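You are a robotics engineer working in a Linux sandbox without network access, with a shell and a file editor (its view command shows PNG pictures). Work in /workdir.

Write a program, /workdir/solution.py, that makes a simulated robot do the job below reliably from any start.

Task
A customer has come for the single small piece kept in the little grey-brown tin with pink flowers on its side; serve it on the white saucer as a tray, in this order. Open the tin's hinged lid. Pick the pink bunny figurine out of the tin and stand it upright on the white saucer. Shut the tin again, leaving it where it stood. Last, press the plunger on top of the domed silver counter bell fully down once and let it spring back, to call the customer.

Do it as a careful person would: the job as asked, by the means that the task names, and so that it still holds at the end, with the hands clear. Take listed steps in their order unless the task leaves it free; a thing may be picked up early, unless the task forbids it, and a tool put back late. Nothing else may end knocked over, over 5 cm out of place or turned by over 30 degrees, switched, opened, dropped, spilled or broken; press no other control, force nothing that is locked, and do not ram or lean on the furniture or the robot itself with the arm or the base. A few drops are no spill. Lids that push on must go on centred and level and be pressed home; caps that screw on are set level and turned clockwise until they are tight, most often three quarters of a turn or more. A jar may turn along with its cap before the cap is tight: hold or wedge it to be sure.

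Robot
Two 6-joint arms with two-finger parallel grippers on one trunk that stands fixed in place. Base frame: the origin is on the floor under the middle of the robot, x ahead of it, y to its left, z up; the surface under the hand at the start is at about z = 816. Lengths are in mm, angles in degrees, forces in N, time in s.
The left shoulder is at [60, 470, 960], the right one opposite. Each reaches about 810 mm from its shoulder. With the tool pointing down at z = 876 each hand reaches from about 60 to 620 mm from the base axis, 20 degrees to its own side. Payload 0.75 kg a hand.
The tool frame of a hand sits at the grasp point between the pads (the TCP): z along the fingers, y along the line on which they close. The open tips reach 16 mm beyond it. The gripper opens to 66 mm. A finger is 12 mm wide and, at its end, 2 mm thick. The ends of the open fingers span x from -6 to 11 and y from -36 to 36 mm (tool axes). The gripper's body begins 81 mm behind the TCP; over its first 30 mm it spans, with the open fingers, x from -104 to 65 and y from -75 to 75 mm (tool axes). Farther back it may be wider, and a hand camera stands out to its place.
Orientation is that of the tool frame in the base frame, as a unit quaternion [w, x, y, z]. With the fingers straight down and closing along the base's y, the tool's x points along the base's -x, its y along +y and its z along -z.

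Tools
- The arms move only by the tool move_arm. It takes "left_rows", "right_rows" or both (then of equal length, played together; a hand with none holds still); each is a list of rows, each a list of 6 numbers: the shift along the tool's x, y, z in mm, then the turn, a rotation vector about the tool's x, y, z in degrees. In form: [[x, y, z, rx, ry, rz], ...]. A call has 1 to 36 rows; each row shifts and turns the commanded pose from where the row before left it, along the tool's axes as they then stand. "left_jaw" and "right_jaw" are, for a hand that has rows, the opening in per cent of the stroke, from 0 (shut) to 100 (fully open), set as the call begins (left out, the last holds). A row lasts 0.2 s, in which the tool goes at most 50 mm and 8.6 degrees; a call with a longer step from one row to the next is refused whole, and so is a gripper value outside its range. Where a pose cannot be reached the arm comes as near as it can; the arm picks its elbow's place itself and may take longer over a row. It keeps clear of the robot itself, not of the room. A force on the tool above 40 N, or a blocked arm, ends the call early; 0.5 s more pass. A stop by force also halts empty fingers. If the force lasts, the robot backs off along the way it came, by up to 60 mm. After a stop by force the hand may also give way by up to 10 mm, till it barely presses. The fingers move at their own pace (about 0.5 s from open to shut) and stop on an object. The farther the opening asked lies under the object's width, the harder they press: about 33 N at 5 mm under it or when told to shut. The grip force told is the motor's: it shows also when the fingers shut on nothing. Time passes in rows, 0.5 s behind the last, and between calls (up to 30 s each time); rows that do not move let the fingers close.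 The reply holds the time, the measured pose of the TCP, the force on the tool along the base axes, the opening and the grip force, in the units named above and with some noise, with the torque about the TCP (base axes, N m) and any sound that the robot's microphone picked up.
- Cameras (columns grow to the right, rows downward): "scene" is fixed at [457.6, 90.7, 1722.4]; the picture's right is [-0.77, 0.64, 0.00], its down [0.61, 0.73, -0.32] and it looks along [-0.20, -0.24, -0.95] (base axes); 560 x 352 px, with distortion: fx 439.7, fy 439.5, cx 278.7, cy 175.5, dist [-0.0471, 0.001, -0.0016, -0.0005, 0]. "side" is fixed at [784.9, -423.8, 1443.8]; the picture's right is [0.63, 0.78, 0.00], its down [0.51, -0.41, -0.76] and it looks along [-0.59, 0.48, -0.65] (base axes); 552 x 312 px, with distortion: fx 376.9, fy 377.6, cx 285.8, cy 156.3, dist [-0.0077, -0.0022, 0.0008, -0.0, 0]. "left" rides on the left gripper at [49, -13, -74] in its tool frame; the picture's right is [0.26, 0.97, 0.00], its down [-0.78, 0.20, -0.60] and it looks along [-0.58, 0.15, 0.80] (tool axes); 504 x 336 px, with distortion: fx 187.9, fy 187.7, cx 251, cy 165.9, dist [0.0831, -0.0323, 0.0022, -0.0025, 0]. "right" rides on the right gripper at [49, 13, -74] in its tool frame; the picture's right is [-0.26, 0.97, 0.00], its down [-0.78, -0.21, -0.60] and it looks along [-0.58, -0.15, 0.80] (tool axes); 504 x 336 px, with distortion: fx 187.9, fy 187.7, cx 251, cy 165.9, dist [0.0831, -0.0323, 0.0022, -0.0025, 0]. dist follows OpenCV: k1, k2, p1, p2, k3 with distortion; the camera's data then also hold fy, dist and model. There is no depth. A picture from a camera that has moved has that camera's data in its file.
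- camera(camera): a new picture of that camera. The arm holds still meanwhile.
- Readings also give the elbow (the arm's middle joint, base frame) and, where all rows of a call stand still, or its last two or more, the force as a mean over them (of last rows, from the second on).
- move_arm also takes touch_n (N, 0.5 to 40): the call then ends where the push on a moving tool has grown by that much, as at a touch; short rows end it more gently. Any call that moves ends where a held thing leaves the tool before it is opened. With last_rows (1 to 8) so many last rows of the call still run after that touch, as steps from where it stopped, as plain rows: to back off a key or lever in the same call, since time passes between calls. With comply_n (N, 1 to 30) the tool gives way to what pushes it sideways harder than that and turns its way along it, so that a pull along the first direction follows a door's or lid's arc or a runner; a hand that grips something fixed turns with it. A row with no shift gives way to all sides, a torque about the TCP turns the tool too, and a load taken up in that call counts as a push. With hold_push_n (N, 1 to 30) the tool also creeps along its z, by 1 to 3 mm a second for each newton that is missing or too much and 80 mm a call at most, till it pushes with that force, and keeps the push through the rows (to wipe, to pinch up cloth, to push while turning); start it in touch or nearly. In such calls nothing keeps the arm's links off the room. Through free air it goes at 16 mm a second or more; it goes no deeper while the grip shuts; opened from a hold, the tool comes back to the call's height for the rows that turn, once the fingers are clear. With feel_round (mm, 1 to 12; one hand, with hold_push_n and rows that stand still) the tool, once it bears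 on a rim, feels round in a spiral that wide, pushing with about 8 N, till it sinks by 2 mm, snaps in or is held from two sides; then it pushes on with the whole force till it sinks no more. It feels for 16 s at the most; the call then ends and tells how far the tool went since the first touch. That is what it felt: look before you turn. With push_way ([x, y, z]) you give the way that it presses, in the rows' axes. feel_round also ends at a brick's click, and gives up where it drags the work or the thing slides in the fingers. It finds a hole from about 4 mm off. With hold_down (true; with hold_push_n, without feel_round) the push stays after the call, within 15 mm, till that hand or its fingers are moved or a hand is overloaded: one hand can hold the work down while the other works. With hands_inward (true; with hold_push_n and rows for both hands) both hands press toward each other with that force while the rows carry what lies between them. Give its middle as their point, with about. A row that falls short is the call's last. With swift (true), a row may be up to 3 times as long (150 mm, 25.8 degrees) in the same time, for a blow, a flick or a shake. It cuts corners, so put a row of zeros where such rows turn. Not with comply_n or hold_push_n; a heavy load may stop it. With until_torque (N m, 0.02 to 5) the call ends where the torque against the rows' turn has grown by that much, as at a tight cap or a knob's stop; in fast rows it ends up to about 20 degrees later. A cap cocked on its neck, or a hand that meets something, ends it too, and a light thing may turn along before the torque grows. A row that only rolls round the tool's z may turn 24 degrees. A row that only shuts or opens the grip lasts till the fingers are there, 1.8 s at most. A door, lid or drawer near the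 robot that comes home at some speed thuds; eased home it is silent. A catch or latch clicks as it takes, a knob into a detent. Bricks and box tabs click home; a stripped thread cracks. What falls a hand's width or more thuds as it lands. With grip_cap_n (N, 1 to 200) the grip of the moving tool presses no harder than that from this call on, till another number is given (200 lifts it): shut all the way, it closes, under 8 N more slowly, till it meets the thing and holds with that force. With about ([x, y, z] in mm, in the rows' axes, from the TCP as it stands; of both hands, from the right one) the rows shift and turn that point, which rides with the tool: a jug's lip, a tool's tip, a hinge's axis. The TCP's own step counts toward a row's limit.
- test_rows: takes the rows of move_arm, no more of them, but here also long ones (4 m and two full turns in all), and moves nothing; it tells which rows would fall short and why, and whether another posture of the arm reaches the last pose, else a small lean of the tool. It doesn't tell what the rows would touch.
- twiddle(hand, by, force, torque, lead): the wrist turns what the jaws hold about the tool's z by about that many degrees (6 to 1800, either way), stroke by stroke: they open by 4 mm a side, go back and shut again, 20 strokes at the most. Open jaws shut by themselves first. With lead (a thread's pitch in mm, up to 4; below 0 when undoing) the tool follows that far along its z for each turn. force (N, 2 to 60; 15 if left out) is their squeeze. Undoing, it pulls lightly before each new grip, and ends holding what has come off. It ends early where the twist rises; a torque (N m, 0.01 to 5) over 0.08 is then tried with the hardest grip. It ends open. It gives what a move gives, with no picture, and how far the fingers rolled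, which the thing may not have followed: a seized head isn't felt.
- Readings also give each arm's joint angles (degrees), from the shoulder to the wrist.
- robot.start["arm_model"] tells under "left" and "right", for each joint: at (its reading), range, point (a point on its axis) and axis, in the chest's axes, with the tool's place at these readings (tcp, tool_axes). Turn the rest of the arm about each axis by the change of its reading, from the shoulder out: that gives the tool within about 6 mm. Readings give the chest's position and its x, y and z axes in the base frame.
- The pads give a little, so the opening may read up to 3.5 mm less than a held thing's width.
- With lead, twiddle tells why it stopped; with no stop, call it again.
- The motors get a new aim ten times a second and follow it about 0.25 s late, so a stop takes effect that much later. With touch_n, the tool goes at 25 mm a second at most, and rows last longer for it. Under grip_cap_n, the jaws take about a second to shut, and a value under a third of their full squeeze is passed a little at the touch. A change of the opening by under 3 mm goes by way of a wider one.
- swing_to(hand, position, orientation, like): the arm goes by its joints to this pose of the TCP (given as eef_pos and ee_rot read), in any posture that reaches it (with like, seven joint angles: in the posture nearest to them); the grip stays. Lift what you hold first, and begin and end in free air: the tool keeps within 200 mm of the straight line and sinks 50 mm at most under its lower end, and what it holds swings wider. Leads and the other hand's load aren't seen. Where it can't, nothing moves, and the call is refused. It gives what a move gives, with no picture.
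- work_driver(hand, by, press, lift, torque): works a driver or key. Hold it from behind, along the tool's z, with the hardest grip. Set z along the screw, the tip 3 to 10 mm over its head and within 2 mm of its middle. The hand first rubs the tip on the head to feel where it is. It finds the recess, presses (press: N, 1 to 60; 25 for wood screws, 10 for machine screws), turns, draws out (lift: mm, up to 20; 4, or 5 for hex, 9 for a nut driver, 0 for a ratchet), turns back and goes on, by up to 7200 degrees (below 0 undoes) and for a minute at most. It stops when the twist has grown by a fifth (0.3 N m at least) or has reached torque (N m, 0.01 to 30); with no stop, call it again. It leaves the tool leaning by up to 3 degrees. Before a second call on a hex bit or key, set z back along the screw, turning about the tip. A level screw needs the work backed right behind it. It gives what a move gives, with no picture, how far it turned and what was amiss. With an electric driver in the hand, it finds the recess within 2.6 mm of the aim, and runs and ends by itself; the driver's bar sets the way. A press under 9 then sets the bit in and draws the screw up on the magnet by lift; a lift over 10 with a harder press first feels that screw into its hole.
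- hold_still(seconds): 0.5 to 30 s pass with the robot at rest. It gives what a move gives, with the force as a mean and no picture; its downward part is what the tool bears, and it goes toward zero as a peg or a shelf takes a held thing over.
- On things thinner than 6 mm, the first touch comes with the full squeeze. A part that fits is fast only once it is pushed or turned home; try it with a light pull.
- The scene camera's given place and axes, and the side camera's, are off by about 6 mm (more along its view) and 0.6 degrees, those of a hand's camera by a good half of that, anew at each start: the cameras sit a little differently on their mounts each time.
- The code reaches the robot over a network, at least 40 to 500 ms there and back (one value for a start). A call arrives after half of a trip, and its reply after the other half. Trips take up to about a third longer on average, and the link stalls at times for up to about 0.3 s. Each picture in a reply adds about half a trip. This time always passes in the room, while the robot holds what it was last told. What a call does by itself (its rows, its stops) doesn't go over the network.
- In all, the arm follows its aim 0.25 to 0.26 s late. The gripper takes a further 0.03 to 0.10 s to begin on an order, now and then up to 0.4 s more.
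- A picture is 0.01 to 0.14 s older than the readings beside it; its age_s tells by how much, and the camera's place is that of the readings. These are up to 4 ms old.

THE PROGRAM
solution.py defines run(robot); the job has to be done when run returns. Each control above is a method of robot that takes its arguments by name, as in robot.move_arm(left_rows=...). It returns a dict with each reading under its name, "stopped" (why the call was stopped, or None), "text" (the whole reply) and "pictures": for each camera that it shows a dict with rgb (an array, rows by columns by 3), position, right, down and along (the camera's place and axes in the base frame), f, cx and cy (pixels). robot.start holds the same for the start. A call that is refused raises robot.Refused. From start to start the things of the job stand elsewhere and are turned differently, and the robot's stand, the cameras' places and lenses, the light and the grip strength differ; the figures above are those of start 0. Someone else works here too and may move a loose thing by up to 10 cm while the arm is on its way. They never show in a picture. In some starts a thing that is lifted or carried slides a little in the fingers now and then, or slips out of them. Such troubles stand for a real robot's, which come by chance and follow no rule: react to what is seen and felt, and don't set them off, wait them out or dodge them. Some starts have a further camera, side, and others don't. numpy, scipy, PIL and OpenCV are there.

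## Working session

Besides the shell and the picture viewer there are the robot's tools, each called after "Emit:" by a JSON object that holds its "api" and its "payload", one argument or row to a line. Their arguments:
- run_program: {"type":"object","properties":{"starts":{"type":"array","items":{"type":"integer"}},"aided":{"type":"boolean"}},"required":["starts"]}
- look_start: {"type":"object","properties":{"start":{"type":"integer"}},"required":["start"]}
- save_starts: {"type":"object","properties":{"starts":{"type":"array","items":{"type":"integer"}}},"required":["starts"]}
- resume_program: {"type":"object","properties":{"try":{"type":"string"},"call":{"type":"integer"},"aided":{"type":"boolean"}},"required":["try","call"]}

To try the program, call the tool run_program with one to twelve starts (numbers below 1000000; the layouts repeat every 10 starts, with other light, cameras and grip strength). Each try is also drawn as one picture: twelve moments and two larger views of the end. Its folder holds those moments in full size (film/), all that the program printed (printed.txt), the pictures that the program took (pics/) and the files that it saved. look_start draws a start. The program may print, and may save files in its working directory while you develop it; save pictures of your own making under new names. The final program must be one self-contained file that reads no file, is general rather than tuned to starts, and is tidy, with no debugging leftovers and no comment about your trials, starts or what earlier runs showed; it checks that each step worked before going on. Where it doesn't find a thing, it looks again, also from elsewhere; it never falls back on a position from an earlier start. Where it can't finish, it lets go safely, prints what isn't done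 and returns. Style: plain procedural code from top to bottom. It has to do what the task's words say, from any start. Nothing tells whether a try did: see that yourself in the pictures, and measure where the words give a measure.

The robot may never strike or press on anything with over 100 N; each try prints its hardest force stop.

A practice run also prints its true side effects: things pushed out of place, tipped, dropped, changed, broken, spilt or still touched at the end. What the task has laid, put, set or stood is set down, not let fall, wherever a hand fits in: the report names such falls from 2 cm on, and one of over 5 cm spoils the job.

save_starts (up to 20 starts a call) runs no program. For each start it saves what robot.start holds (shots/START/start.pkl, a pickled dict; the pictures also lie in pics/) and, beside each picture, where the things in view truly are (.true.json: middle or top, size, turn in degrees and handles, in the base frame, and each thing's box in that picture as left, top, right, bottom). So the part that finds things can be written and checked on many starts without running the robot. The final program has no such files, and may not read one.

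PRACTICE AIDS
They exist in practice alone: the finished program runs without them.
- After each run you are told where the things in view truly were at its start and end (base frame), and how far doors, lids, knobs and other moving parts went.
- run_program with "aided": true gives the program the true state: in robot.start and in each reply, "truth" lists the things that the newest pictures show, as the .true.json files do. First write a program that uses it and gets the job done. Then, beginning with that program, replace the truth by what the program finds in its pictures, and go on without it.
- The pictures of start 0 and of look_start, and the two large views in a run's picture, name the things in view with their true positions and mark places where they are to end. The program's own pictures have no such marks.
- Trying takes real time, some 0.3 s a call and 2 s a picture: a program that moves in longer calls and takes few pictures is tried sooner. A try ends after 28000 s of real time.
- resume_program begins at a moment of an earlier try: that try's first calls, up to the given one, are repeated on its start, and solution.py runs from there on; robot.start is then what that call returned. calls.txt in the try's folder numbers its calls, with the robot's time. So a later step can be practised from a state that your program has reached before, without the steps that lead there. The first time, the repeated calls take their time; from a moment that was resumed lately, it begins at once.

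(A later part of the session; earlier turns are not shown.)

```bash
cd /workdir && ls && wc -l parts/* && cat mk.sh && cat parts/00_head.py parts/05_shapes.py parts/10_motion.py
```

```text
__pycache__
an1.pkl
an1.py
an2.py
an3.py
an4.py
bunfit.py
bunny.npy
circ.pkl
col.py
dev.py
dq.pkl
fing.pkl
fing.py
fing2.py
fing3.pkl
fing3.py
h0.py
kin_test.py
lg.sh
mk.sh
mont.py
o.txt
o1.txt
o2.txt
off.pkl
old
parts
pics
play.py
play2.py
runs
shapefit.py
shots
show.py
sim.py
solution.py
start0
summ.py
tile.py
tp1.py
tv1.py
tv2.py
tv3.py
tv4.py
viz
z1.py
z2.py
z3.py
z4.py
z5.py
z6.py
z7.py
   39 parts/00_head.py
  152 parts/05_shapes.py
  194 parts/10_motion.py
  122 parts/20_vision.py
   78 parts/25_look.py
  113 parts/30_find.py
  113 parts/40_lid.py
  381 parts/50_bunny.py
   72 parts/60_bell.py
   46 parts/dev.py
 1310 total
#!/bin/bash
# mk.sh [extra.py] : dev build with logging;  mk.sh final : the plain program
cd /workdir
if [ "$1" = final ]; then cat parts/[0-9]*.py | grep -v '# DEV$' > solution.py; else cat parts/[0-9]*.py $1 parts/dev.py > solution.py; fi
python3 -m py_compile solution.py
"""Serves the bunny figurine from the floral tin on the saucer, shuts the tin and rings the counter bell."""
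import cv2
import numpy as np
from scipy.spatial.transform import Rotation

X, Y, Z = np.eye(3)
DOWN = np.diag([-1.0, 1.0, -1.0])


class Trouble(Exception):
    """A step could not be done."""


# ---------------------------------------------------------------- geometry

def turn(axis, degrees=1.0):
    return Rotation.from_rotvec(np.asarray(axis, float) * degrees, degrees=True).as_matrix()


def turn_vector(R):
    return Rotation.from_matrix(R).as_rotvec(degrees=True)


def length(v):
    return float(np.linalg.norm(v))



def unit(vectors):
    return vectors / np.linalg.norm(vectors, axis=-1, keepdims=True)


def ramp(value, zero, one):
    return np.clip((value - zero) / (one - zero), 0, 1)


def pitched(degrees):
    """The fingers closing along y and pointing so far from straight down toward x."""
    return turn(Y, -degrees) @ DOWN


# ---------------------------------------------------------------- the shapes of the things
# A pose is [x, y, z of the foot's middle, tilt about x, tilt about y, turn, the lid's angle].
# The x axis of the tin and of the bunny points to the back.
# An edge is a row of five vectors: a point, the step to the next one, the way to its lighter side,
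# and the normals of the two faces that meet in it.

TABLE = 816.0
TIN_HALF = np.array([19.6, 52.1])
TIN_FLOOR, TIN_RIM, TIN_TOP, TIN_WALL = 4.0, 60.0, 71.2, 1.6
HINGE = np.array([20.4, 0.0, 59.1])
SAUCER_RADII, SAUCER_HEIGHTS = (30.0, 75.2, 76.0), (6.0, 19.0, 0.0)
PLUNGER_TOP, PLUNGER_TRAVEL = 60.0, 6.0
BUNNY_PARTS = np.array([    # ellipsoids: middle, radii, tilt about x and y
    [0.0, 0.0, 9.9, 12.9, 12.8, 13.3, 0.0, 0.0],            # belly
    [0.0, 0.0, 23.7, 8.8, 9.8, 11.4, 0.0, 0.0],             # chest
    [-0.9, 0.0, 44.4, 10.0, 11.6, 10.5, 0.0, 0.0],          # head
    [-8.8, 0.0, 41.6, 4.9, 4.6, 4.8, 0.0, 0.0],             # snout
    [-14.0, 0.0, 20.9, 4.8, 5.4, 6.3, 0.0, 0.0],            # paws
    [0.2, 13.6, 37.8, 4.7, 2.5, 13.7, 11.6, 0.0],           # ears
    [0.2, -13.6, 37.8, 4.7, 2.5, 13.7, -11.6, 0.0],
    [-8.2, 6.2, 26.2, 3.1, 3.4, 11.8, -33.3, 54.5],         # arms
    [-8.2, -6.2, 26.2, 3.1, 3.4, 11.8, 33.3, 54.5]])
BUNNY_MIDDLE, BUNNY_HEAD = np.array([0.0, 0.0, 27.0]), np.array([0.0, 0.0, 42.0])


def frame(pose):
    return pose[:3], turn([pose[3], pose[4], 0]) @ turn(Z, pose[5])


def pose_of(origin, R):
    tilt = turn_vector(righting(R).T)
    return np.r_[origin, tilt[:2], turn_vector(righting(R) @ R)[2], 0]


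def righting(R):
    """The least turn that makes the z axis of R point up."""
    axis = np.cross(R[:, 2], Z)
    return turn(axis / (length(axis) + 1e-12), np.degrees(np.arctan2(length(axis), R[2, 2])))


def point_of(pose, point):
    origin, R = frame(pose)
    return origin + R @ point


def seen_from(pose, points):
    origin, R = frame(pose)
    return (points - origin) @ R


def placed(edges, origin, R):
    edges = edges @ R.T
    edges[:, 0] += origin
    return edges


def stretch(a, b, lighter, faces=(Z, -Z), spacing=4.0):
    """Edges along a straight line; with opposite faces they show from every side."""
    count = max(1, round(length(b - a) / spacing))
    step = (b - a) / count
    return [[a + step * (i + 0.5), step, lighter, *faces] for i in range(count)]


def sides(half, chamfer):
    """Start, end and outward normal of each side of a rectangle with cut corners."""
    (a, b), c = half, chamfer
    corners = np.array([[a, c - b, 0], [a, b - c, 0], [a - c, b, 0], [c - a, b, 0]])
    corners = np.vstack([corners, -corners])
    return [(p, q, np.cross(q - p, Z) / length(q - p)) for p, q in zip(corners, np.roll(corners, -1, 0))]


def case(low, high, hinged=None):
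    """The outer edges of a piece of the tin, but for the one at the back at the height `hinged`."""
    edges, walls = [], sides(TIN_HALF, 3.2)
    for (a, b, out), (_, _, before) in zip(walls, walls[-1:] + walls):
        edges += stretch(a + low * Z, a + high * Z, out + before, (out, before))
        for height, face in ((low, -Z), (high, Z)):
            if height != hinged or out[0] < 0.5:
                edges += stretch(a + height * Z, b + height * Z, out + face, (out, face))
    return edges


def lip(inset, height, lighter):
    """The edge at which the tin's front borders on its dark inside."""
    middle = np.array([inset - TIN_HALF[0], 0, height])
    return stretch(middle - 46 * Y, middle + 46 * Y, lighter)


def ring(radius, height, lighter, slope=None):
    """A level circle, lighter outside (1) or inside (-1); with a slope it is the foot of a wall that may hide it."""
    edges = []
    for angle in np.linspace(0, 360, round(radius * 1.5), endpoint=False):
        out = turn(Z, angle) @ X
        faces = (Z, -Z) if slope is None else (out + slope * Z, -Z)
        edges.append([radius * out + height * Z, 4.2 * np.cross(Z, out), lighter * out, *faces])
    return edges


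SHUT_EDGES = np.array(case(0.9, TIN_TOP))
BODY_EDGES = np.array(case(0.9, TIN_RIM, TIN_RIM) + lip(TIN_WALL, TIN_RIM, -X - 0.5 * Z))
LID_EDGES = np.array(case(TIN_RIM + 0.7, TIN_TOP, TIN_RIM + 0.7) + lip(0.4, TIN_RIM + 0.7, Z))
SAUCER_EDGES = np.array(ring(SAUCER_RADII[1], SAUCER_HEIGHTS[1], -1))
BELL_EDGES = np.array(ring(43.7, 0.0, 1, 0.25) + ring(37.5, 15.8, -1, 0.25))
BUNNY_AXES = np.array([turn([part[6], part[7], 0]) * part[3:6] for part in BUNNY_PARTS])


def open_tin_shape(pose, eye):
    """Edges, and the boxes (origin, axes, foot, top) that may hide them."""
    origin, R = frame(pose)
    swung = R @ turn(Y, pose[6])
    lid = origin + R @ HINGE - swung @ HINGE, swung
    return (np.vstack([placed(BODY_EDGES, origin, R), placed(LID_EDGES, *lid)]),
            [(origin, R, 0, TIN_RIM), (*lid, TIN_RIM + 1, TIN_TOP)])


def bunny_shape(pose, eye, lighter=1):
    """The outlines of the bunny's parts as seen from the eye; they do not show where they overlap another part."""
    origin, R = frame(pose)
    eye, shrink = (eye - origin) @ R, np.linalg.inv(BUNNY_AXES)
    eyes = np.einsum('kij,kj->ki', shrink, eye - BUNNY_PARTS[:, :3])[:, None]
    distances = np.linalg.norm(eyes, axis=2, keepdims=True)
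    first = unit(np.cross(eyes, [0.3, 0.9, 0.1]))
    angles = np.linspace(0, 2 * np.pi, 28, endpoint=False)[:, None]
    outward = np.cos(angles) * first + np.sin(angles) * np.cross(unit(eyes), first)
    rim = eyes / distances ** 2 + outward * np.sqrt(1 - 1 / distances ** 2)
    points = (BUNNY_PARTS[:, None, :3] + rim @ BUNNY_AXES.transpose(0, 2, 1)).reshape(-1, 3)
    steps = (np.cross(unit(eyes), outward) @ BUNNY_AXES.transpose(0, 2, 1)).reshape(-1, 3) * angles[1]
    rays = unit((points - eye) @ shrink.transpose(0, 2, 1))
    covered = (np.linalg.norm(np.cross(rays, eyes), axis=2) < 0.999).any(0)
    facing = unit(eye - points)
    edges = np.stack([points, steps, lighter * unit(rim @ shrink).reshape(-1, 3), facing,
                      np.where(covered[:, None], facing, -facing)], 1)
    return placed(edges, origin, R), []


def rigid(edges):
    return lambda pose, eye: (placed(edges, *frame(pose)), [])


# `likeness` rates the step in log brightness and log warmth from an edge's darker side to its lighter one.
SHUT_TIN = {'name': 'tin', 'shape': rigid(SHUT_EDGES), 'turns': True, 'lid': False, 'margin': 6.0,
            'likeness': lambda light, warm: ramp(light, 0.0, 0.15) * ramp(-warm, 0.03, 0.12) * ramp(-warm, 0.7, 0.45)}
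OPEN_TIN = dict(SHUT_TIN, shape=open_tin_shape, lid=True)
SAUCER = {'name': 'saucer', 'shape': rigid(SAUCER_EDGES), 'turns': False, 'lid': False, 'margin': 8.0,
          'likeness': lambda light, warm: ramp(light, 0.03, 0.14) * ramp(np.abs(warm), 0.25, 0.12)}
BELL = {'name': 'bell', 'shape': rigid(BELL_EDGES), 'turns': False, 'lid': False, 'margin': 3.5,
        'likeness': lambda light, warm: ramp(light, 0.15, 0.6) * ramp(np.abs(warm), 0.5, 0.25)}
BUNNY = {'shape': bunny_shape, 'margin': 2.0, 'likeness': lambda light, warm: ramp(-warm, 0.08, 0.22)}
BUNNY_IN_TIN = {'shape': lambda pose, eye: bunny_shape(pose, eye, -1), 'margin': 2.0,
                'likeness': lambda light, warm: ramp(light, 0.1, 0.4)}


# ---------------------------------------------------------------- moving the arms

JOINTS = [0, 1, 3, 4, 5, 6]                                 # the readings that belong to joints which turn
HAND_LENGTH, ARM_LENGTH = 200.0, 590.0                      # from the wrist to the grasp point, and to the shoulder
PLAY = np.array([0.15, 0.35, 0.35, 0.13, 0.18, 0.15])       # degrees by which friction makes a joint trail its command
PLAY_BY_REACH = np.array([0, 0.0015, 0, 0, 0, 0])           # and by how much more for each mm that the arm reaches out
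OFFSET_SPREAD = np.array([2.0, 1.5, 2.0, 4.0, 3.0, 3.5])    # degrees by which a joint may lie from its reading
TIP_FRONT = np.array([10.0, 0.0, 16.0])                     # points midway between the fingers, in the tool's axes
TIP_MIDDLE = np.array([3.0, 0.0, 16.0])
FINGER_BACK = np.array([-4.5, 0.0, 9.0])
WRIST = np.array([0.0, 0.0, -HAND_LENGTH])
STROKE = 66.0


def make_arm(robot, name):
    model = robot.start['arm_model'][name]
    chest, origin = np.array(robot.start['chest axes']).T, np.array(robot.start['chest position'])
    arm = {'robot': robot, 'name': name, 'side': 1 if name == 'left' else -1,
           'at': np.array(model['at'])[JOINTS], 'range': np.array(model['range'])[JOINTS],
           'points': np.array(model['point'])[JOINTS] @ chest.T + origin,
           'axes': unit(np.array(model['axis'])[JOINTS] @ chest.T),
           'tcp': chest @ model['tcp'] + origin,
           'tool': Rotation.from_matrix(chest @ np.array(model['tool_axes']).T).as_matrix(),
           'slack': np.zeros(6), 'offset': np.zeros(6), 'calibrated': False, 'load': None}
    take_readings(arm, robot.start)
    picture = robot.start['pictures'][name]
    arm['camera_axes'] = arm['R'].T @ camera_axes(picture)
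    arm['camera_told'] = arm['camera_place'] = arm['R'].T @ (picture['position'] - arm['p'])
    sway = forward(arm, arm['q'])[2][:3] / 8
    arm['information'] = np.diag(1 / OFFSET_SPREAD ** 2) + sway.T @ sway
    return arm


def forward(arm, q):
    """Place, axes and Jacobian of the tool at these joint angles."""
    R, t, points, axes = np.eye(3), np.zeros(3), [], []
    turns = Rotation.from_rotvec(arm['axes'] * (q - arm['at'])[:, None], degrees=True).as_matrix()
    for point, axis, Q in zip(arm['points'], arm['axes'], turns):
        points.append(R @ point + t)
        axes.append(R @ axis)
        t, R = t + R @ (point - Q @ point), R @ Q
    p = R @ arm['tcp'] + t
    return p, R @ arm['tool'], np.vstack([np.radians(np.cross(axes, p - np.array(points))).T, np.transpose(axes)])


def inverse(arm, p, R, q):
    """The joint angles near q that give this pose."""
    for _ in range(40):
        p1, R1, jacobian = forward(arm, q)
        miss = np.r_[p - p1, turn_vector(R @ R1.T)]
        if length(miss) < 0.01:
            return q
        step = np.linalg.lstsq(jacobian, miss, rcond=None)[0]
        q = q + step * min(1.0, 15 / np.abs(step).max())
    raise Trouble(f"the {arm['name']} arm does not reach {np.round(p)}")


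def posture(arm, p, R):
    """The joint angles for this pose with the elbow up and the wrist bent down, as at the start."""
    q, first = arm['at'], arm['tcp'] + arm['tool'] @ WRIST
    for share in (0.25, 0.5, 0.75, 1):
        turned = turn(turn_vector(righting(-R).T), share) @ DOWN if share < 1 else R
        q = inverse(arm, first + share * (p + R @ WRIST - first) - turned @ WRIST, turned, q)
    return (q + 180) % 360 - 180


def within_limits(arm, q, spare):
    """Whether the joints are clear of their ends, and the wrist is bent enough to turn every way."""
    return bool(np.all((q > arm['range'][:, 0] + spare) & (q < arm['range'][:, 1] - spare))) and q[4] > 5 + 3 * spare


def reaches(arm, p, R):
    if length(p + R @ WRIST - arm['points'][1]) > ARM_LENGTH:
        return False
    try:
        return within_limits(arm, posture(arm, p, R) - arm['offset'], 5)
    except Trouble:
        return False


def leaned(arm, point, R, held=np.zeros(3)):
    """The pose that puts the tool's point `held` at this point, leaning from R no more than the reach asks."""
    axis = unit(np.cross(point - arm['points'][1], Z))
    for lean in sorted(range(-40, 62, 2), key=abs):
        tilted = turn(axis, lean) @ R
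        if reaches(arm, point - tilted @ held, tilted):
            return point - tilted @ held, tilted
    raise Trouble(f"the {arm['name']} arm does not reach {np.round(point)}")


def update_pose(arm):
    """Where the tool truly is: the joints' readings plus the offsets that the hand's pictures have shown."""
    arm['p'], arm['R'], _ = forward(arm, arm['q'] + arm['offset'])


def take_readings(arm, reply):
    name = arm['name']
    w, x, y, z = reply[name + '_ee_rot']
    arm['q'] = inverse(arm, np.array(reply[name + '_eef_pos']), Rotation.from_quat([x, y, z, w]).as_matrix(),
                       np.array(reply[name + '_joint angles'])[JOINTS])
    update_pose(arm)
    arm['gap'], arm['force'] = reply[name + '_finger_gap'], np.array(reply[name + '_ft_force'])
    if arm['gap'] < 15:
        arm['load'] = None


def follow(arm, poses, gap, rest, **options):
    """Leads the tool through the poses in one call, taking up each joint's play in the way that it turns.

    The slack, from -1 to 1, tells where in its play a joint's command lies.
    """
    play = PLAY + PLAY_BY_REACH * length((arm['p'] + arm['R'] @ WRIST - arm['points'][1])[:2])
    q, turned_at, slack, rows = arm['q'], arm['q'], arm['slack'], []
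    p0, R0, _ = forward(arm, q + slack * play)
    for p, R in poses:
        goal = inverse(arm, p, R, q + arm['offset']) - arm['offset']
        if not within_limits(arm, goal, 0):
            raise Trouble(f"the {arm['name']} arm has no good posture for {np.round(p)}")
        turning = np.abs(goal - q) > 0.07
        turned_at = np.where(turning & ((goal - q) * slack < 0), q, turned_at)
        slack, q = np.where(turning, np.sign(goal - q), slack), np.where(turning, goal, q)
        p1, R1, _ = forward(arm, q + slack * play)
        rows.append([float(v) for v in (*(R0.T @ (p1 - p0)), *turn_vector(R0.T @ R1))])
        p0, R0 = p1, R1
    options[arm['name'] + '_rows'] = rows + [[0.0] * 6] * rest
    if gap is not None:
        options[arm['name'] + '_jaw'] = 100 * float(gap) / STROKE
    reply = arm['robot'].move_arm(**options)
    take_readings(arm, reply)
    arm['goal'] = q  # DEV
    dragged = (np.abs(slack) == 1) & ((arm['q'] - turned_at) * slack > 0.3)
    arm['slack'] = np.where(dragged, slack, np.clip(slack + (q - arm['q']) / play, -1, 1))
    return reply


def lead(arm, poses, gap=None, rest=1, **options):
    """Follows any number of poses and gives the text of the last reply; gives up if the arm is stopped."""
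    loaded = arm['load'] is not None
    for first in range(0, max(1, len(poses)), 34):
        reply = follow(arm, poses[first:first + 34], gap, rest, **options)
        if reply['stopped'] or 'out of reach' in reply['text']:
            arm['slack'] = np.zeros(6)
            raise Trouble(f"the {arm['name']} arm was stopped: {reply['stopped'] or 'out of reach'}")
        if loaded and arm['load'] is None:
            raise Trouble('the bunny slipped out of the fingers')
    return reply['text']


def line(arm, p, R, speed, pivot):
    """Poses that take the tool's point `pivot` straight to its place, at most `speed` mm a row and eased at both ends."""
    now, goal = arm['q'] + arm['offset'], posture(arm, p, R)
    start, end = arm['p'] + arm['R'] @ pivot, p + R @ pivot
    span = max(length(p - arm['p']), length(turn_vector(R @ arm['R'].T)) * 6, np.abs(goal - now)[3:].max() * 5)
    count = int(max(1, np.ceil(1.6 * span / speed), np.ceil(np.sqrt(span) * 0.8)))
    poses = []
    for share in (1 - np.cos(np.pi * np.arange(1, count + 1) / count)) / 2:
        turned = forward(arm, now + share * (goal - now))[1]
        poses.append((start + share * (end - start) - turned @ pivot, turned))
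    return poses


def go(arm, p, R, speed=30, within=np.inf, gap=None, pivot=WRIST):
    """Moves to a pose, and corrects till the tool is within so many mm of it."""
    heard = lead(arm, line(arm, p, R, speed, pivot), gap)
    for _ in range(4):
        if length(arm['p'] - p) < within:
            break
        lead(arm, line(arm, p, R, speed, pivot))
    return heard


def grip(arm, force):
    lead(arm, [], 0, 4, grip_cap_n=force)


def let_go(arm, gap):
    arm['load'] = None
    lead(arm, [], gap, 4)
    lead(arm, [], gap, 1, grip_cap_n=200)


def feel_down(arm, depth, step=2.5):
    """Lowers the tool a step at a time, by `depth` at most; tells whether something held it up."""
    p, R = arm['p'], arm['R']
    for _ in range(int(depth / step) + 3):
        before = arm['p'][2]
        lead(arm, [(np.r_[p[:2], before - step * share], R) for share in (0.5, 1)])
        if before - arm['p'][2] < 0.6 * step and arm['force'][2] > 9:
            return True
        if arm['p'][2] < p[2] - depth:
            break
    return False
```

```bash
cd /workdir && cat parts/20_vision.py parts/25_look.py parts/30_find.py
```

```text
# ---------------------------------------------------------------- finding shapes in pictures

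def camera_axes(picture):
    return Rotation.from_matrix(np.column_stack([picture['right'], picture['down'], picture['along']])).as_matrix()


def make_view(picture):
    rgb = cv2.GaussianBlur(np.asarray(picture['rgb'], np.float32), (0, 0), 0.8) + 4
    return {'picture': picture, 'rgb': rgb, 'R': camera_axes(picture), 't': np.array(picture['position'], float),
            'tone': np.dstack([np.log(rgb.mean(2)), np.log(rgb[..., 0] / rgb[..., 2])]),
            'free': np.pad(np.ones(np.array(rgb.shape[:2]) - 6, bool), 3)}


def project(view, local):
    """Pixels of points that are given in the camera's own axes."""
    picture = view['picture']
    k1, k2, p1, p2, k3 = picture.get('dist', np.zeros(5))
    x, y, depth = np.moveaxis(local, -1, 0)
    depth = np.maximum(depth, np.hypot(x, y) / 1.8 + 1e-6)
    x, y = x / depth, y / depth
    r2 = x * x + y * y
    swell = 1 + r2 * (k1 + r2 * (k2 + r2 * k3))
    return np.stack([picture['cx'] + picture['f'] * (x * swell + 2 * p1 * x * y + p2 * (r2 + 2 * x * x)),
                     picture['cy'] + picture.get('fy', picture['f']) * (y * swell + 2 * p2 * x * y + p1 * (r2 + 2 * y * y))], -1)


def pixels_of(view, points):
    return project(view, (points - view['t']) @ view['R'])


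def covered_by(view, pixels):
    """The mask of the picture's part that lies between these pixels."""
    mask = np.zeros(view['free'].shape, np.uint8)
    return cv2.fillConvexPoly(mask, cv2.convexHull(pixels.astype(np.int32)), 1)


def pixel_values(image, pixels):
    columns = np.clip(np.rint(pixels[..., 0]).astype(int), 0, image.shape[1] - 1)
    return image[np.clip(np.rint(pixels[..., 1]).astype(int), 0, image.shape[0] - 1), columns]


def showing(points, edges, boxes, eye):
    """Which of the edges at these points stand out as seen from the eye."""
    rays = eye - points
    shows = (rays * edges[:, 3]).sum(-1) * (rays * edges[:, 4]).sum(-1) < 0
    for origin, R, foot, top in boxes:
        start, way = (edges[:, 0] - origin) @ R, rays @ R + 1e-9
        near, far = (np.r_[1 - TIN_HALF, foot + 0.7] - start) / way, (np.r_[TIN_HALF - 1, top - 0.7] - start) / way
        shows &= np.maximum(np.minimum(near, far).max(-1), 0) > np.maximum(near, far).min(-1)
    return shows


def search(view, thing, poses, radius, step):
    """Tries the poses at the places of a grid round them; gives the best pose and its score from 0 to 1."""
    ticks = np.arange(-(radius // step), radius // step + 1) * step
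    shifts = np.array([[x, y, 0] for x in ticks for y in ticks if np.hypot(x, y) <= radius])
    best = (poses[0], 0.0)
    for pose in poses:
        edges, boxes = thing['shape'](pose, view['t'])
        edges = edges[::1 + len(edges) // 90]
        place, edge = np.nonzero(showing(edges[:, 0] + shifts[:, None], edges, boxes, view['t']))
        rays = edges[edge, 0] + shifts[place] - view['t']
        across = np.cross(edges[edge, 1], rays)
        sizes = np.linalg.norm(across, axis=1) + 1e-9
        across *= (np.sign((across * edges[edge, 2]).sum(1)) * thing['margin'] / sizes)[:, None]
        sizes /= np.linalg.norm(rays, axis=1)
        light, dark = (project(view, (rays + way * across) @ view['R']) for way in (1, -1))
        seen = pixel_values(view['free'], light) & pixel_values(view['free'], dark)
        likeness = thing['likeness'](*(pixel_values(view['tone'], light) - pixel_values(view['tone'], dark)).T)
        alike, in_view, whole = (np.bincount(place, sizes * part, len(shifts)) for part in (likeness * seen, seen, 1))
        scores = alike / np.maximum(in_view, 0.7 * whole + 1)
        if scores.max() > best[1]:
            top = (scores > scores.max() - 0.02) & (np.linalg.norm(shifts - shifts[scores.argmax()], axis=1) < 15)
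            best = (pose + np.r_[shifts[top].mean(0), 0, 0, 0, 0], float(scores.max()))
    return best


def nearest_steps(view, pixels, normals, reach):
    """For each pixel, how far along its normal the likeliest step in colour lies, and how clear that is."""
    offsets = np.arange(-2 * reach - 1, 2 * reach + 1.1, 0.25)
    spots = (pixels[:, None] + normals[:, None] * offsets[:, None]).astype(np.float32)
    colours = cv2.remap(view['rgb'], spots, None, cv2.INTER_LINEAR, borderMode=cv2.BORDER_REPLICATE)
    steps, offsets = (colours[:, 8:] - colours[:, :-8]) / colours.mean((1, 2), keepdims=True), offsets[4:-4]
    light, warm = steps.mean(2), 2 * (steps[..., 0] - steps[..., 2])
    strength, rightness = np.hypot(light, warm), np.where(light > warm, 1.0, 0.4)
    best = (rightness * np.minimum(strength, 0.25 + 0.1 * strength) * np.exp(-(offsets / reach) ** 2 / 4)).argmax(1)
    return offsets[best], (rightness * ramp(strength, 0.02, 0.09))[np.arange(len(best)), best]


def fit_edges(view, scene, start, expected, information):
    """Adjusts the numbers of scene(numbers) -> (edges, boxes, camera axes, camera place) to the picture.

    Gives the numbers, their information matrix, and the share of the edges in view that the picture bears out.
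    """
    def shown_at(numbers, use, part=1, amount=0.0):
        edges, _, R, t = scene(numbers)
        return project(view, (edges[use, 0] + amount * edges[use, part] - t) @ R)

    numbers, total, support = np.array(start, float), information, 0.0
    for reach in (7, 7, 4, 4, 2.5, 2.5, 1.5, 1.5):
        edges, boxes, R, t = scene(numbers)
        use = showing(edges[:, 0], edges, boxes, t) & pixel_values(view['free'], project(view, (edges[:, 0] - t) @ R))
        if use.sum() < 15:
            return numbers, information, 0.0
        pixels = shown_at(numbers, use)
        along, lighter = (10 * (shown_at(numbers, use, part, 0.1) - pixels) for part in (1, 2))
        spans = np.linalg.norm(along, axis=1) + 1e-9
        normals = along[:, ::-1] * [1, -1] / spans[:, None]
        normals *= np.sign((normals * lighter).sum(1))[:, None]
        misses, clearness = nearest_steps(view, pixels, normals, reach)
        slopes = np.column_stack([((shown_at(numbers + 0.01 * way, use) - pixels) * normals).sum(1) * 100
                                  for way in np.eye(len(numbers))])
        sizes, change = np.minimum(spans / 4, 1), np.zeros(len(numbers))
        for tolerance in (0.8, 0.4, 0.3, 0.3):
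            weights = sizes * clearness / (1 + ((misses - slopes @ change) / (tolerance * reach)) ** 2) / (0.6 * reach) ** 2
            total = information + slopes.T @ (slopes * weights[:, None])
            change = np.linalg.solve(total, slopes.T @ (weights * misses) + information @ (expected - numbers))
        numbers += change
        support = (sizes * clearness * (np.abs(misses - slopes @ change) < 1.2)).sum() / sizes.sum()
    return numbers, total, float(support)


# ---------------------------------------------------------------- looking with a hand's camera

def finger_corners(gap, side, back):
    """The tip's two corners and the points so far behind them along the finger's edges, in the tool's axes."""
    front, rear = np.array([9.7, gap / 2 + 0.15, 16]), np.array([-0.5, gap / 2, 16])
    corners = [front + back * np.array([0.18, 0.5, -1]), front, rear, rear + back * np.array([-0.37, 0.1, -1])]
    return np.array(corners) * [1, side, 1]


def calibrate(arm, view):
    """Finds from the fingertips' outline where the camera truly sits on the hand."""
    edges = []
    for side in (1, -1):
        a, b, c, d = finger_corners(arm['gap'], side, 22)
        edges += stretch(a, b, X, spacing=2) + stretch(b, c, Z, spacing=2) + stretch(c, d, -X, spacing=2)
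    edges, told = np.array(edges), arm['camera_told']
    fits = [fit_edges(view, lambda place: (edges, [], arm['camera_axes'], place), told + [x, y, 0], told, np.eye(3) / 16)
            for x in (0, -4, 4) for y in (0, -4, 4)]
    place, _, support = max(fits, key=lambda fit: fit[2])
    if support > 0.75:
        arm['camera_place'], arm['calibrated'] = place, True


def hand_camera(arm, offset):
    p, R, _ = forward(arm, arm['q'] + offset)
    return R @ arm['camera_axes'], p + R @ arm['camera_place']


def hand_view(arm):
    """A new picture from the hand, with its fingers blanked out."""
    view = make_view(arm['robot'].camera(camera=arm['name'])['pictures'][arm['name']])
    R = view['R'] @ arm['camera_axes'].T
    arm['q'] = inverse(arm, view['t'] - R @ arm['camera_told'], R, arm['q'])
    update_pose(arm)
    if not arm['calibrated'] and arm['load'] is None:
        calibrate(arm, view)
    for side in (1, -1):
        knuckle = (np.array([[20, 40, -32], [10, 90, -40]]) + arm['gap'] / 2 * Y) * [1, side, 1]
        points = np.vstack([finger_corners(arm['gap'], side, 20), finger_corners(arm['gap'], side, 40),
                            finger_corners(arm['gap'], side, 70)[3:], knuckle])
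        finger = covered_by(view, project(view, (points - arm['camera_place']) @ arm['camera_axes']))
        view['free'] &= cv2.dilate(finger, np.ones((9, 9), np.uint8)) == 0
    view['R'], view['t'] = hand_camera(arm, arm['offset'])
    return view


def fit_thing(arm, view, thing, pose, resting=True):
    """Fits the thing's pose and the arm's joint offsets to a picture; gives the pose, the offsets, their spread, the support."""
    spread = np.array([15, 15, *((0.7, 0.3, 0.3) if resting else (5, 5, 5)), 10, 8 if thing['lid'] else 0.01])
    information = np.diag(np.r_[np.zeros(6), 1 / spread ** 2])
    information[:6, :6] = arm['information']
    expected = np.r_[arm['offset'], pose[:2], TABLE, 0, 0, pose[5:]]
    numbers, total, support = fit_edges(view, lambda n: (*thing['shape'](n[6:], view['t']), *hand_camera(arm, n[:6])),
                                        np.r_[arm['offset'], pose], expected, information)
    surprise = (numbers - expected) @ information @ (numbers - expected)
    overturn = max(0, -3 - numbers[12], numbers[12] - 103)
    return numbers[6:], numbers[:6], np.linalg.inv(total)[:6, :6], support - 0.01 * max(0, surprise - 12) - 0.02 * overturn


def locate(arm, view, thing, pose, widely=False, resting=True):
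    """The thing's pose in this view, sought near the given pose or also farther round; None if it is not there."""
    best = fit_thing(arm, view, thing, pose, resting)
    lids = (0, 15, 30, 50, 75, 97) if thing['lid'] and widely else (pose[6],)
    for enough, radius, step, turns in ((0.95, 24, 4, (-6, 0, 6)), (0.85, 140, 6, range(-45, 46, 15)))[:1 + widely]:
        if best[3] < enough:
            for lid in lids:
                poses = [np.r_[pose[:2], TABLE, 0, 0, pose[5] + t, lid] for t in (turns if thing['turns'] else [0])]
                fit = fit_thing(arm, view, thing, search(view, thing, poses, radius, step)[0], resting)
                best = fit if fit[3] > best[3] + 0.02 + 0.002 * abs(fit[0][6] - pose[6]) else best
    pose, offset, spread, support = best
    print('   seen', thing['name'], np.round(pose, 1), 'support %.2f' % support, 'offset', np.round(offset, 1))  # DEV
    if support < 0.7:
        return None
    arm['offset'], arm['information'] = offset, np.linalg.inv(spread + 0.1 ** 2 * np.eye(6))
    update_pose(arm)
    view['R'], view['t'] = hand_camera(arm, offset)
    return pose


# ---------------------------------------------------------------- getting to the things
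# The world is a dict of the robot, its arms, and the pose at which each thing was last seen.

SAFE_HEIGHT = TABLE + 150
LOOKOUTS = [np.array([x, y, TABLE, 0, 0, 0, 0.0]) for x in (400, 530) for y in (0, -190, 190, -370, 370)]


def on_thing(pose, point, R, held):
    """The tool's pose that has axes R and its point `held` at `point`, both given in the thing's axes."""
    origin, axes = frame(pose)
    return origin + axes @ (point - R @ held), axes @ R


def free_gap(arm):
    return STROKE if arm['load'] is None else None


def rise(arm):
    if arm['p'][2] < SAFE_HEIGHT - 20:
        go(arm, *leaned(arm, np.r_[arm['p'][:2], SAFE_HEIGHT], arm['R']), speed=15)


def park(arm):
    place = np.array([270, 480 * arm['side'], TABLE + 240])
    if arm['load'] is None and length(arm['p'] - place) > 40:
        rise(arm)
        go(arm, place, DOWN, gap=STROKE)


def take_turn(world, arm):
    """Gets the other arm out of this one's way."""
    for other in world['arms']:
        if other is not arm:
            park(other)
    return arm


def nearer_arm(world, pose):
    return world['arms'][0 if pose[1] > -20 else 1]


def holder(world):
    return next((arm for arm in world['arms'] if arm['load'] is not None), None)


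def view_from(arm, point, heading=0.0, distance=125):
    """A view of this point from above and in front."""
    rise(arm)
    go(arm, *leaned(arm, point, turn(Z, heading) @ pitched(22), np.array([10, 0, distance])), gap=free_gap(arm))
    return hand_view(arm)


def fixed_views(world):
    for arm in world['arms']:
        park(arm)
    for camera in ('scene', 'side'):
        if camera in world['robot'].start['pictures']:
            yield make_view(world['robot'].camera(camera=camera)['pictures'][camera])


def survey(view, thing, lid=0.0):
    """The likeliest pose of the thing in a view of the whole counter."""
    rough, fine = (range(-90, 90, 15), range(-12, 13, 4)) if thing['turns'] else ([0], [0])
    pose, _ = search(view, thing, [np.array([450, 0, TABLE, 0, 0, t, lid]) for t in rough], 460, thing['margin'] * 1.2)
    return search(view, thing, [pose + [0, 0, 0, 0, 0, t, 0] for t in fine], 10, 2)[0]


def guesses(world, thing):
    last = world[thing['name']]
    yield last
    for view in fixed_views(world):
        yield survey(view, thing, last[6])
    for lookout in LOOKOUTS:
        yield np.r_[lookout[:6], last[6]]


def find(world, thing, arm=None):
    """Seeks a thing with a hand's camera: where it was, where the fixed cameras suggest, then all over the counter.

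    Gives the arm and its view, with the thing in the middle.
    """
    for guess in guesses(world, thing):
        looking = take_turn(world, arm or nearer_arm(world, guess))
        for _ in range(3):
            if not can_view(looking, guess):
                break
            view = view_from(looking, guess[:3] + 40 * Z, np.clip(guess[5], -40, 40))
            pose = locate(looking, view, thing, guess, widely=True)
            if pose is None:
                break
            if length(pose[:2] - guess[:2]) < 30:
                world[thing['name']] = pose
                return looking, view
            guess = pose
    raise Trouble(f"the {thing['name']} is not to be found")


def can_view(arm, pose):
    return 150 < length(pose[:2] - arm['points'][1][:2]) < ARM_LENGTH + HAND_LENGTH + 20 and pose[0] > 150


def look(world, arm, thing, within=15):
    """Looks again at a thing that the hand is about to work on, and notes its pose."""
    before, arm['view'] = world[thing['name']], hand_view(arm)
    pose = locate(arm, arm['view'], thing, before)
    if pose is None:
        raise Trouble(f"the {thing['name']} is not where it was")
    world[thing['name']] = pose
    if length(pose[:2] - before[:2]) > within:
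        raise Trouble(f"the {thing['name']} has been moved")
    return pose
```

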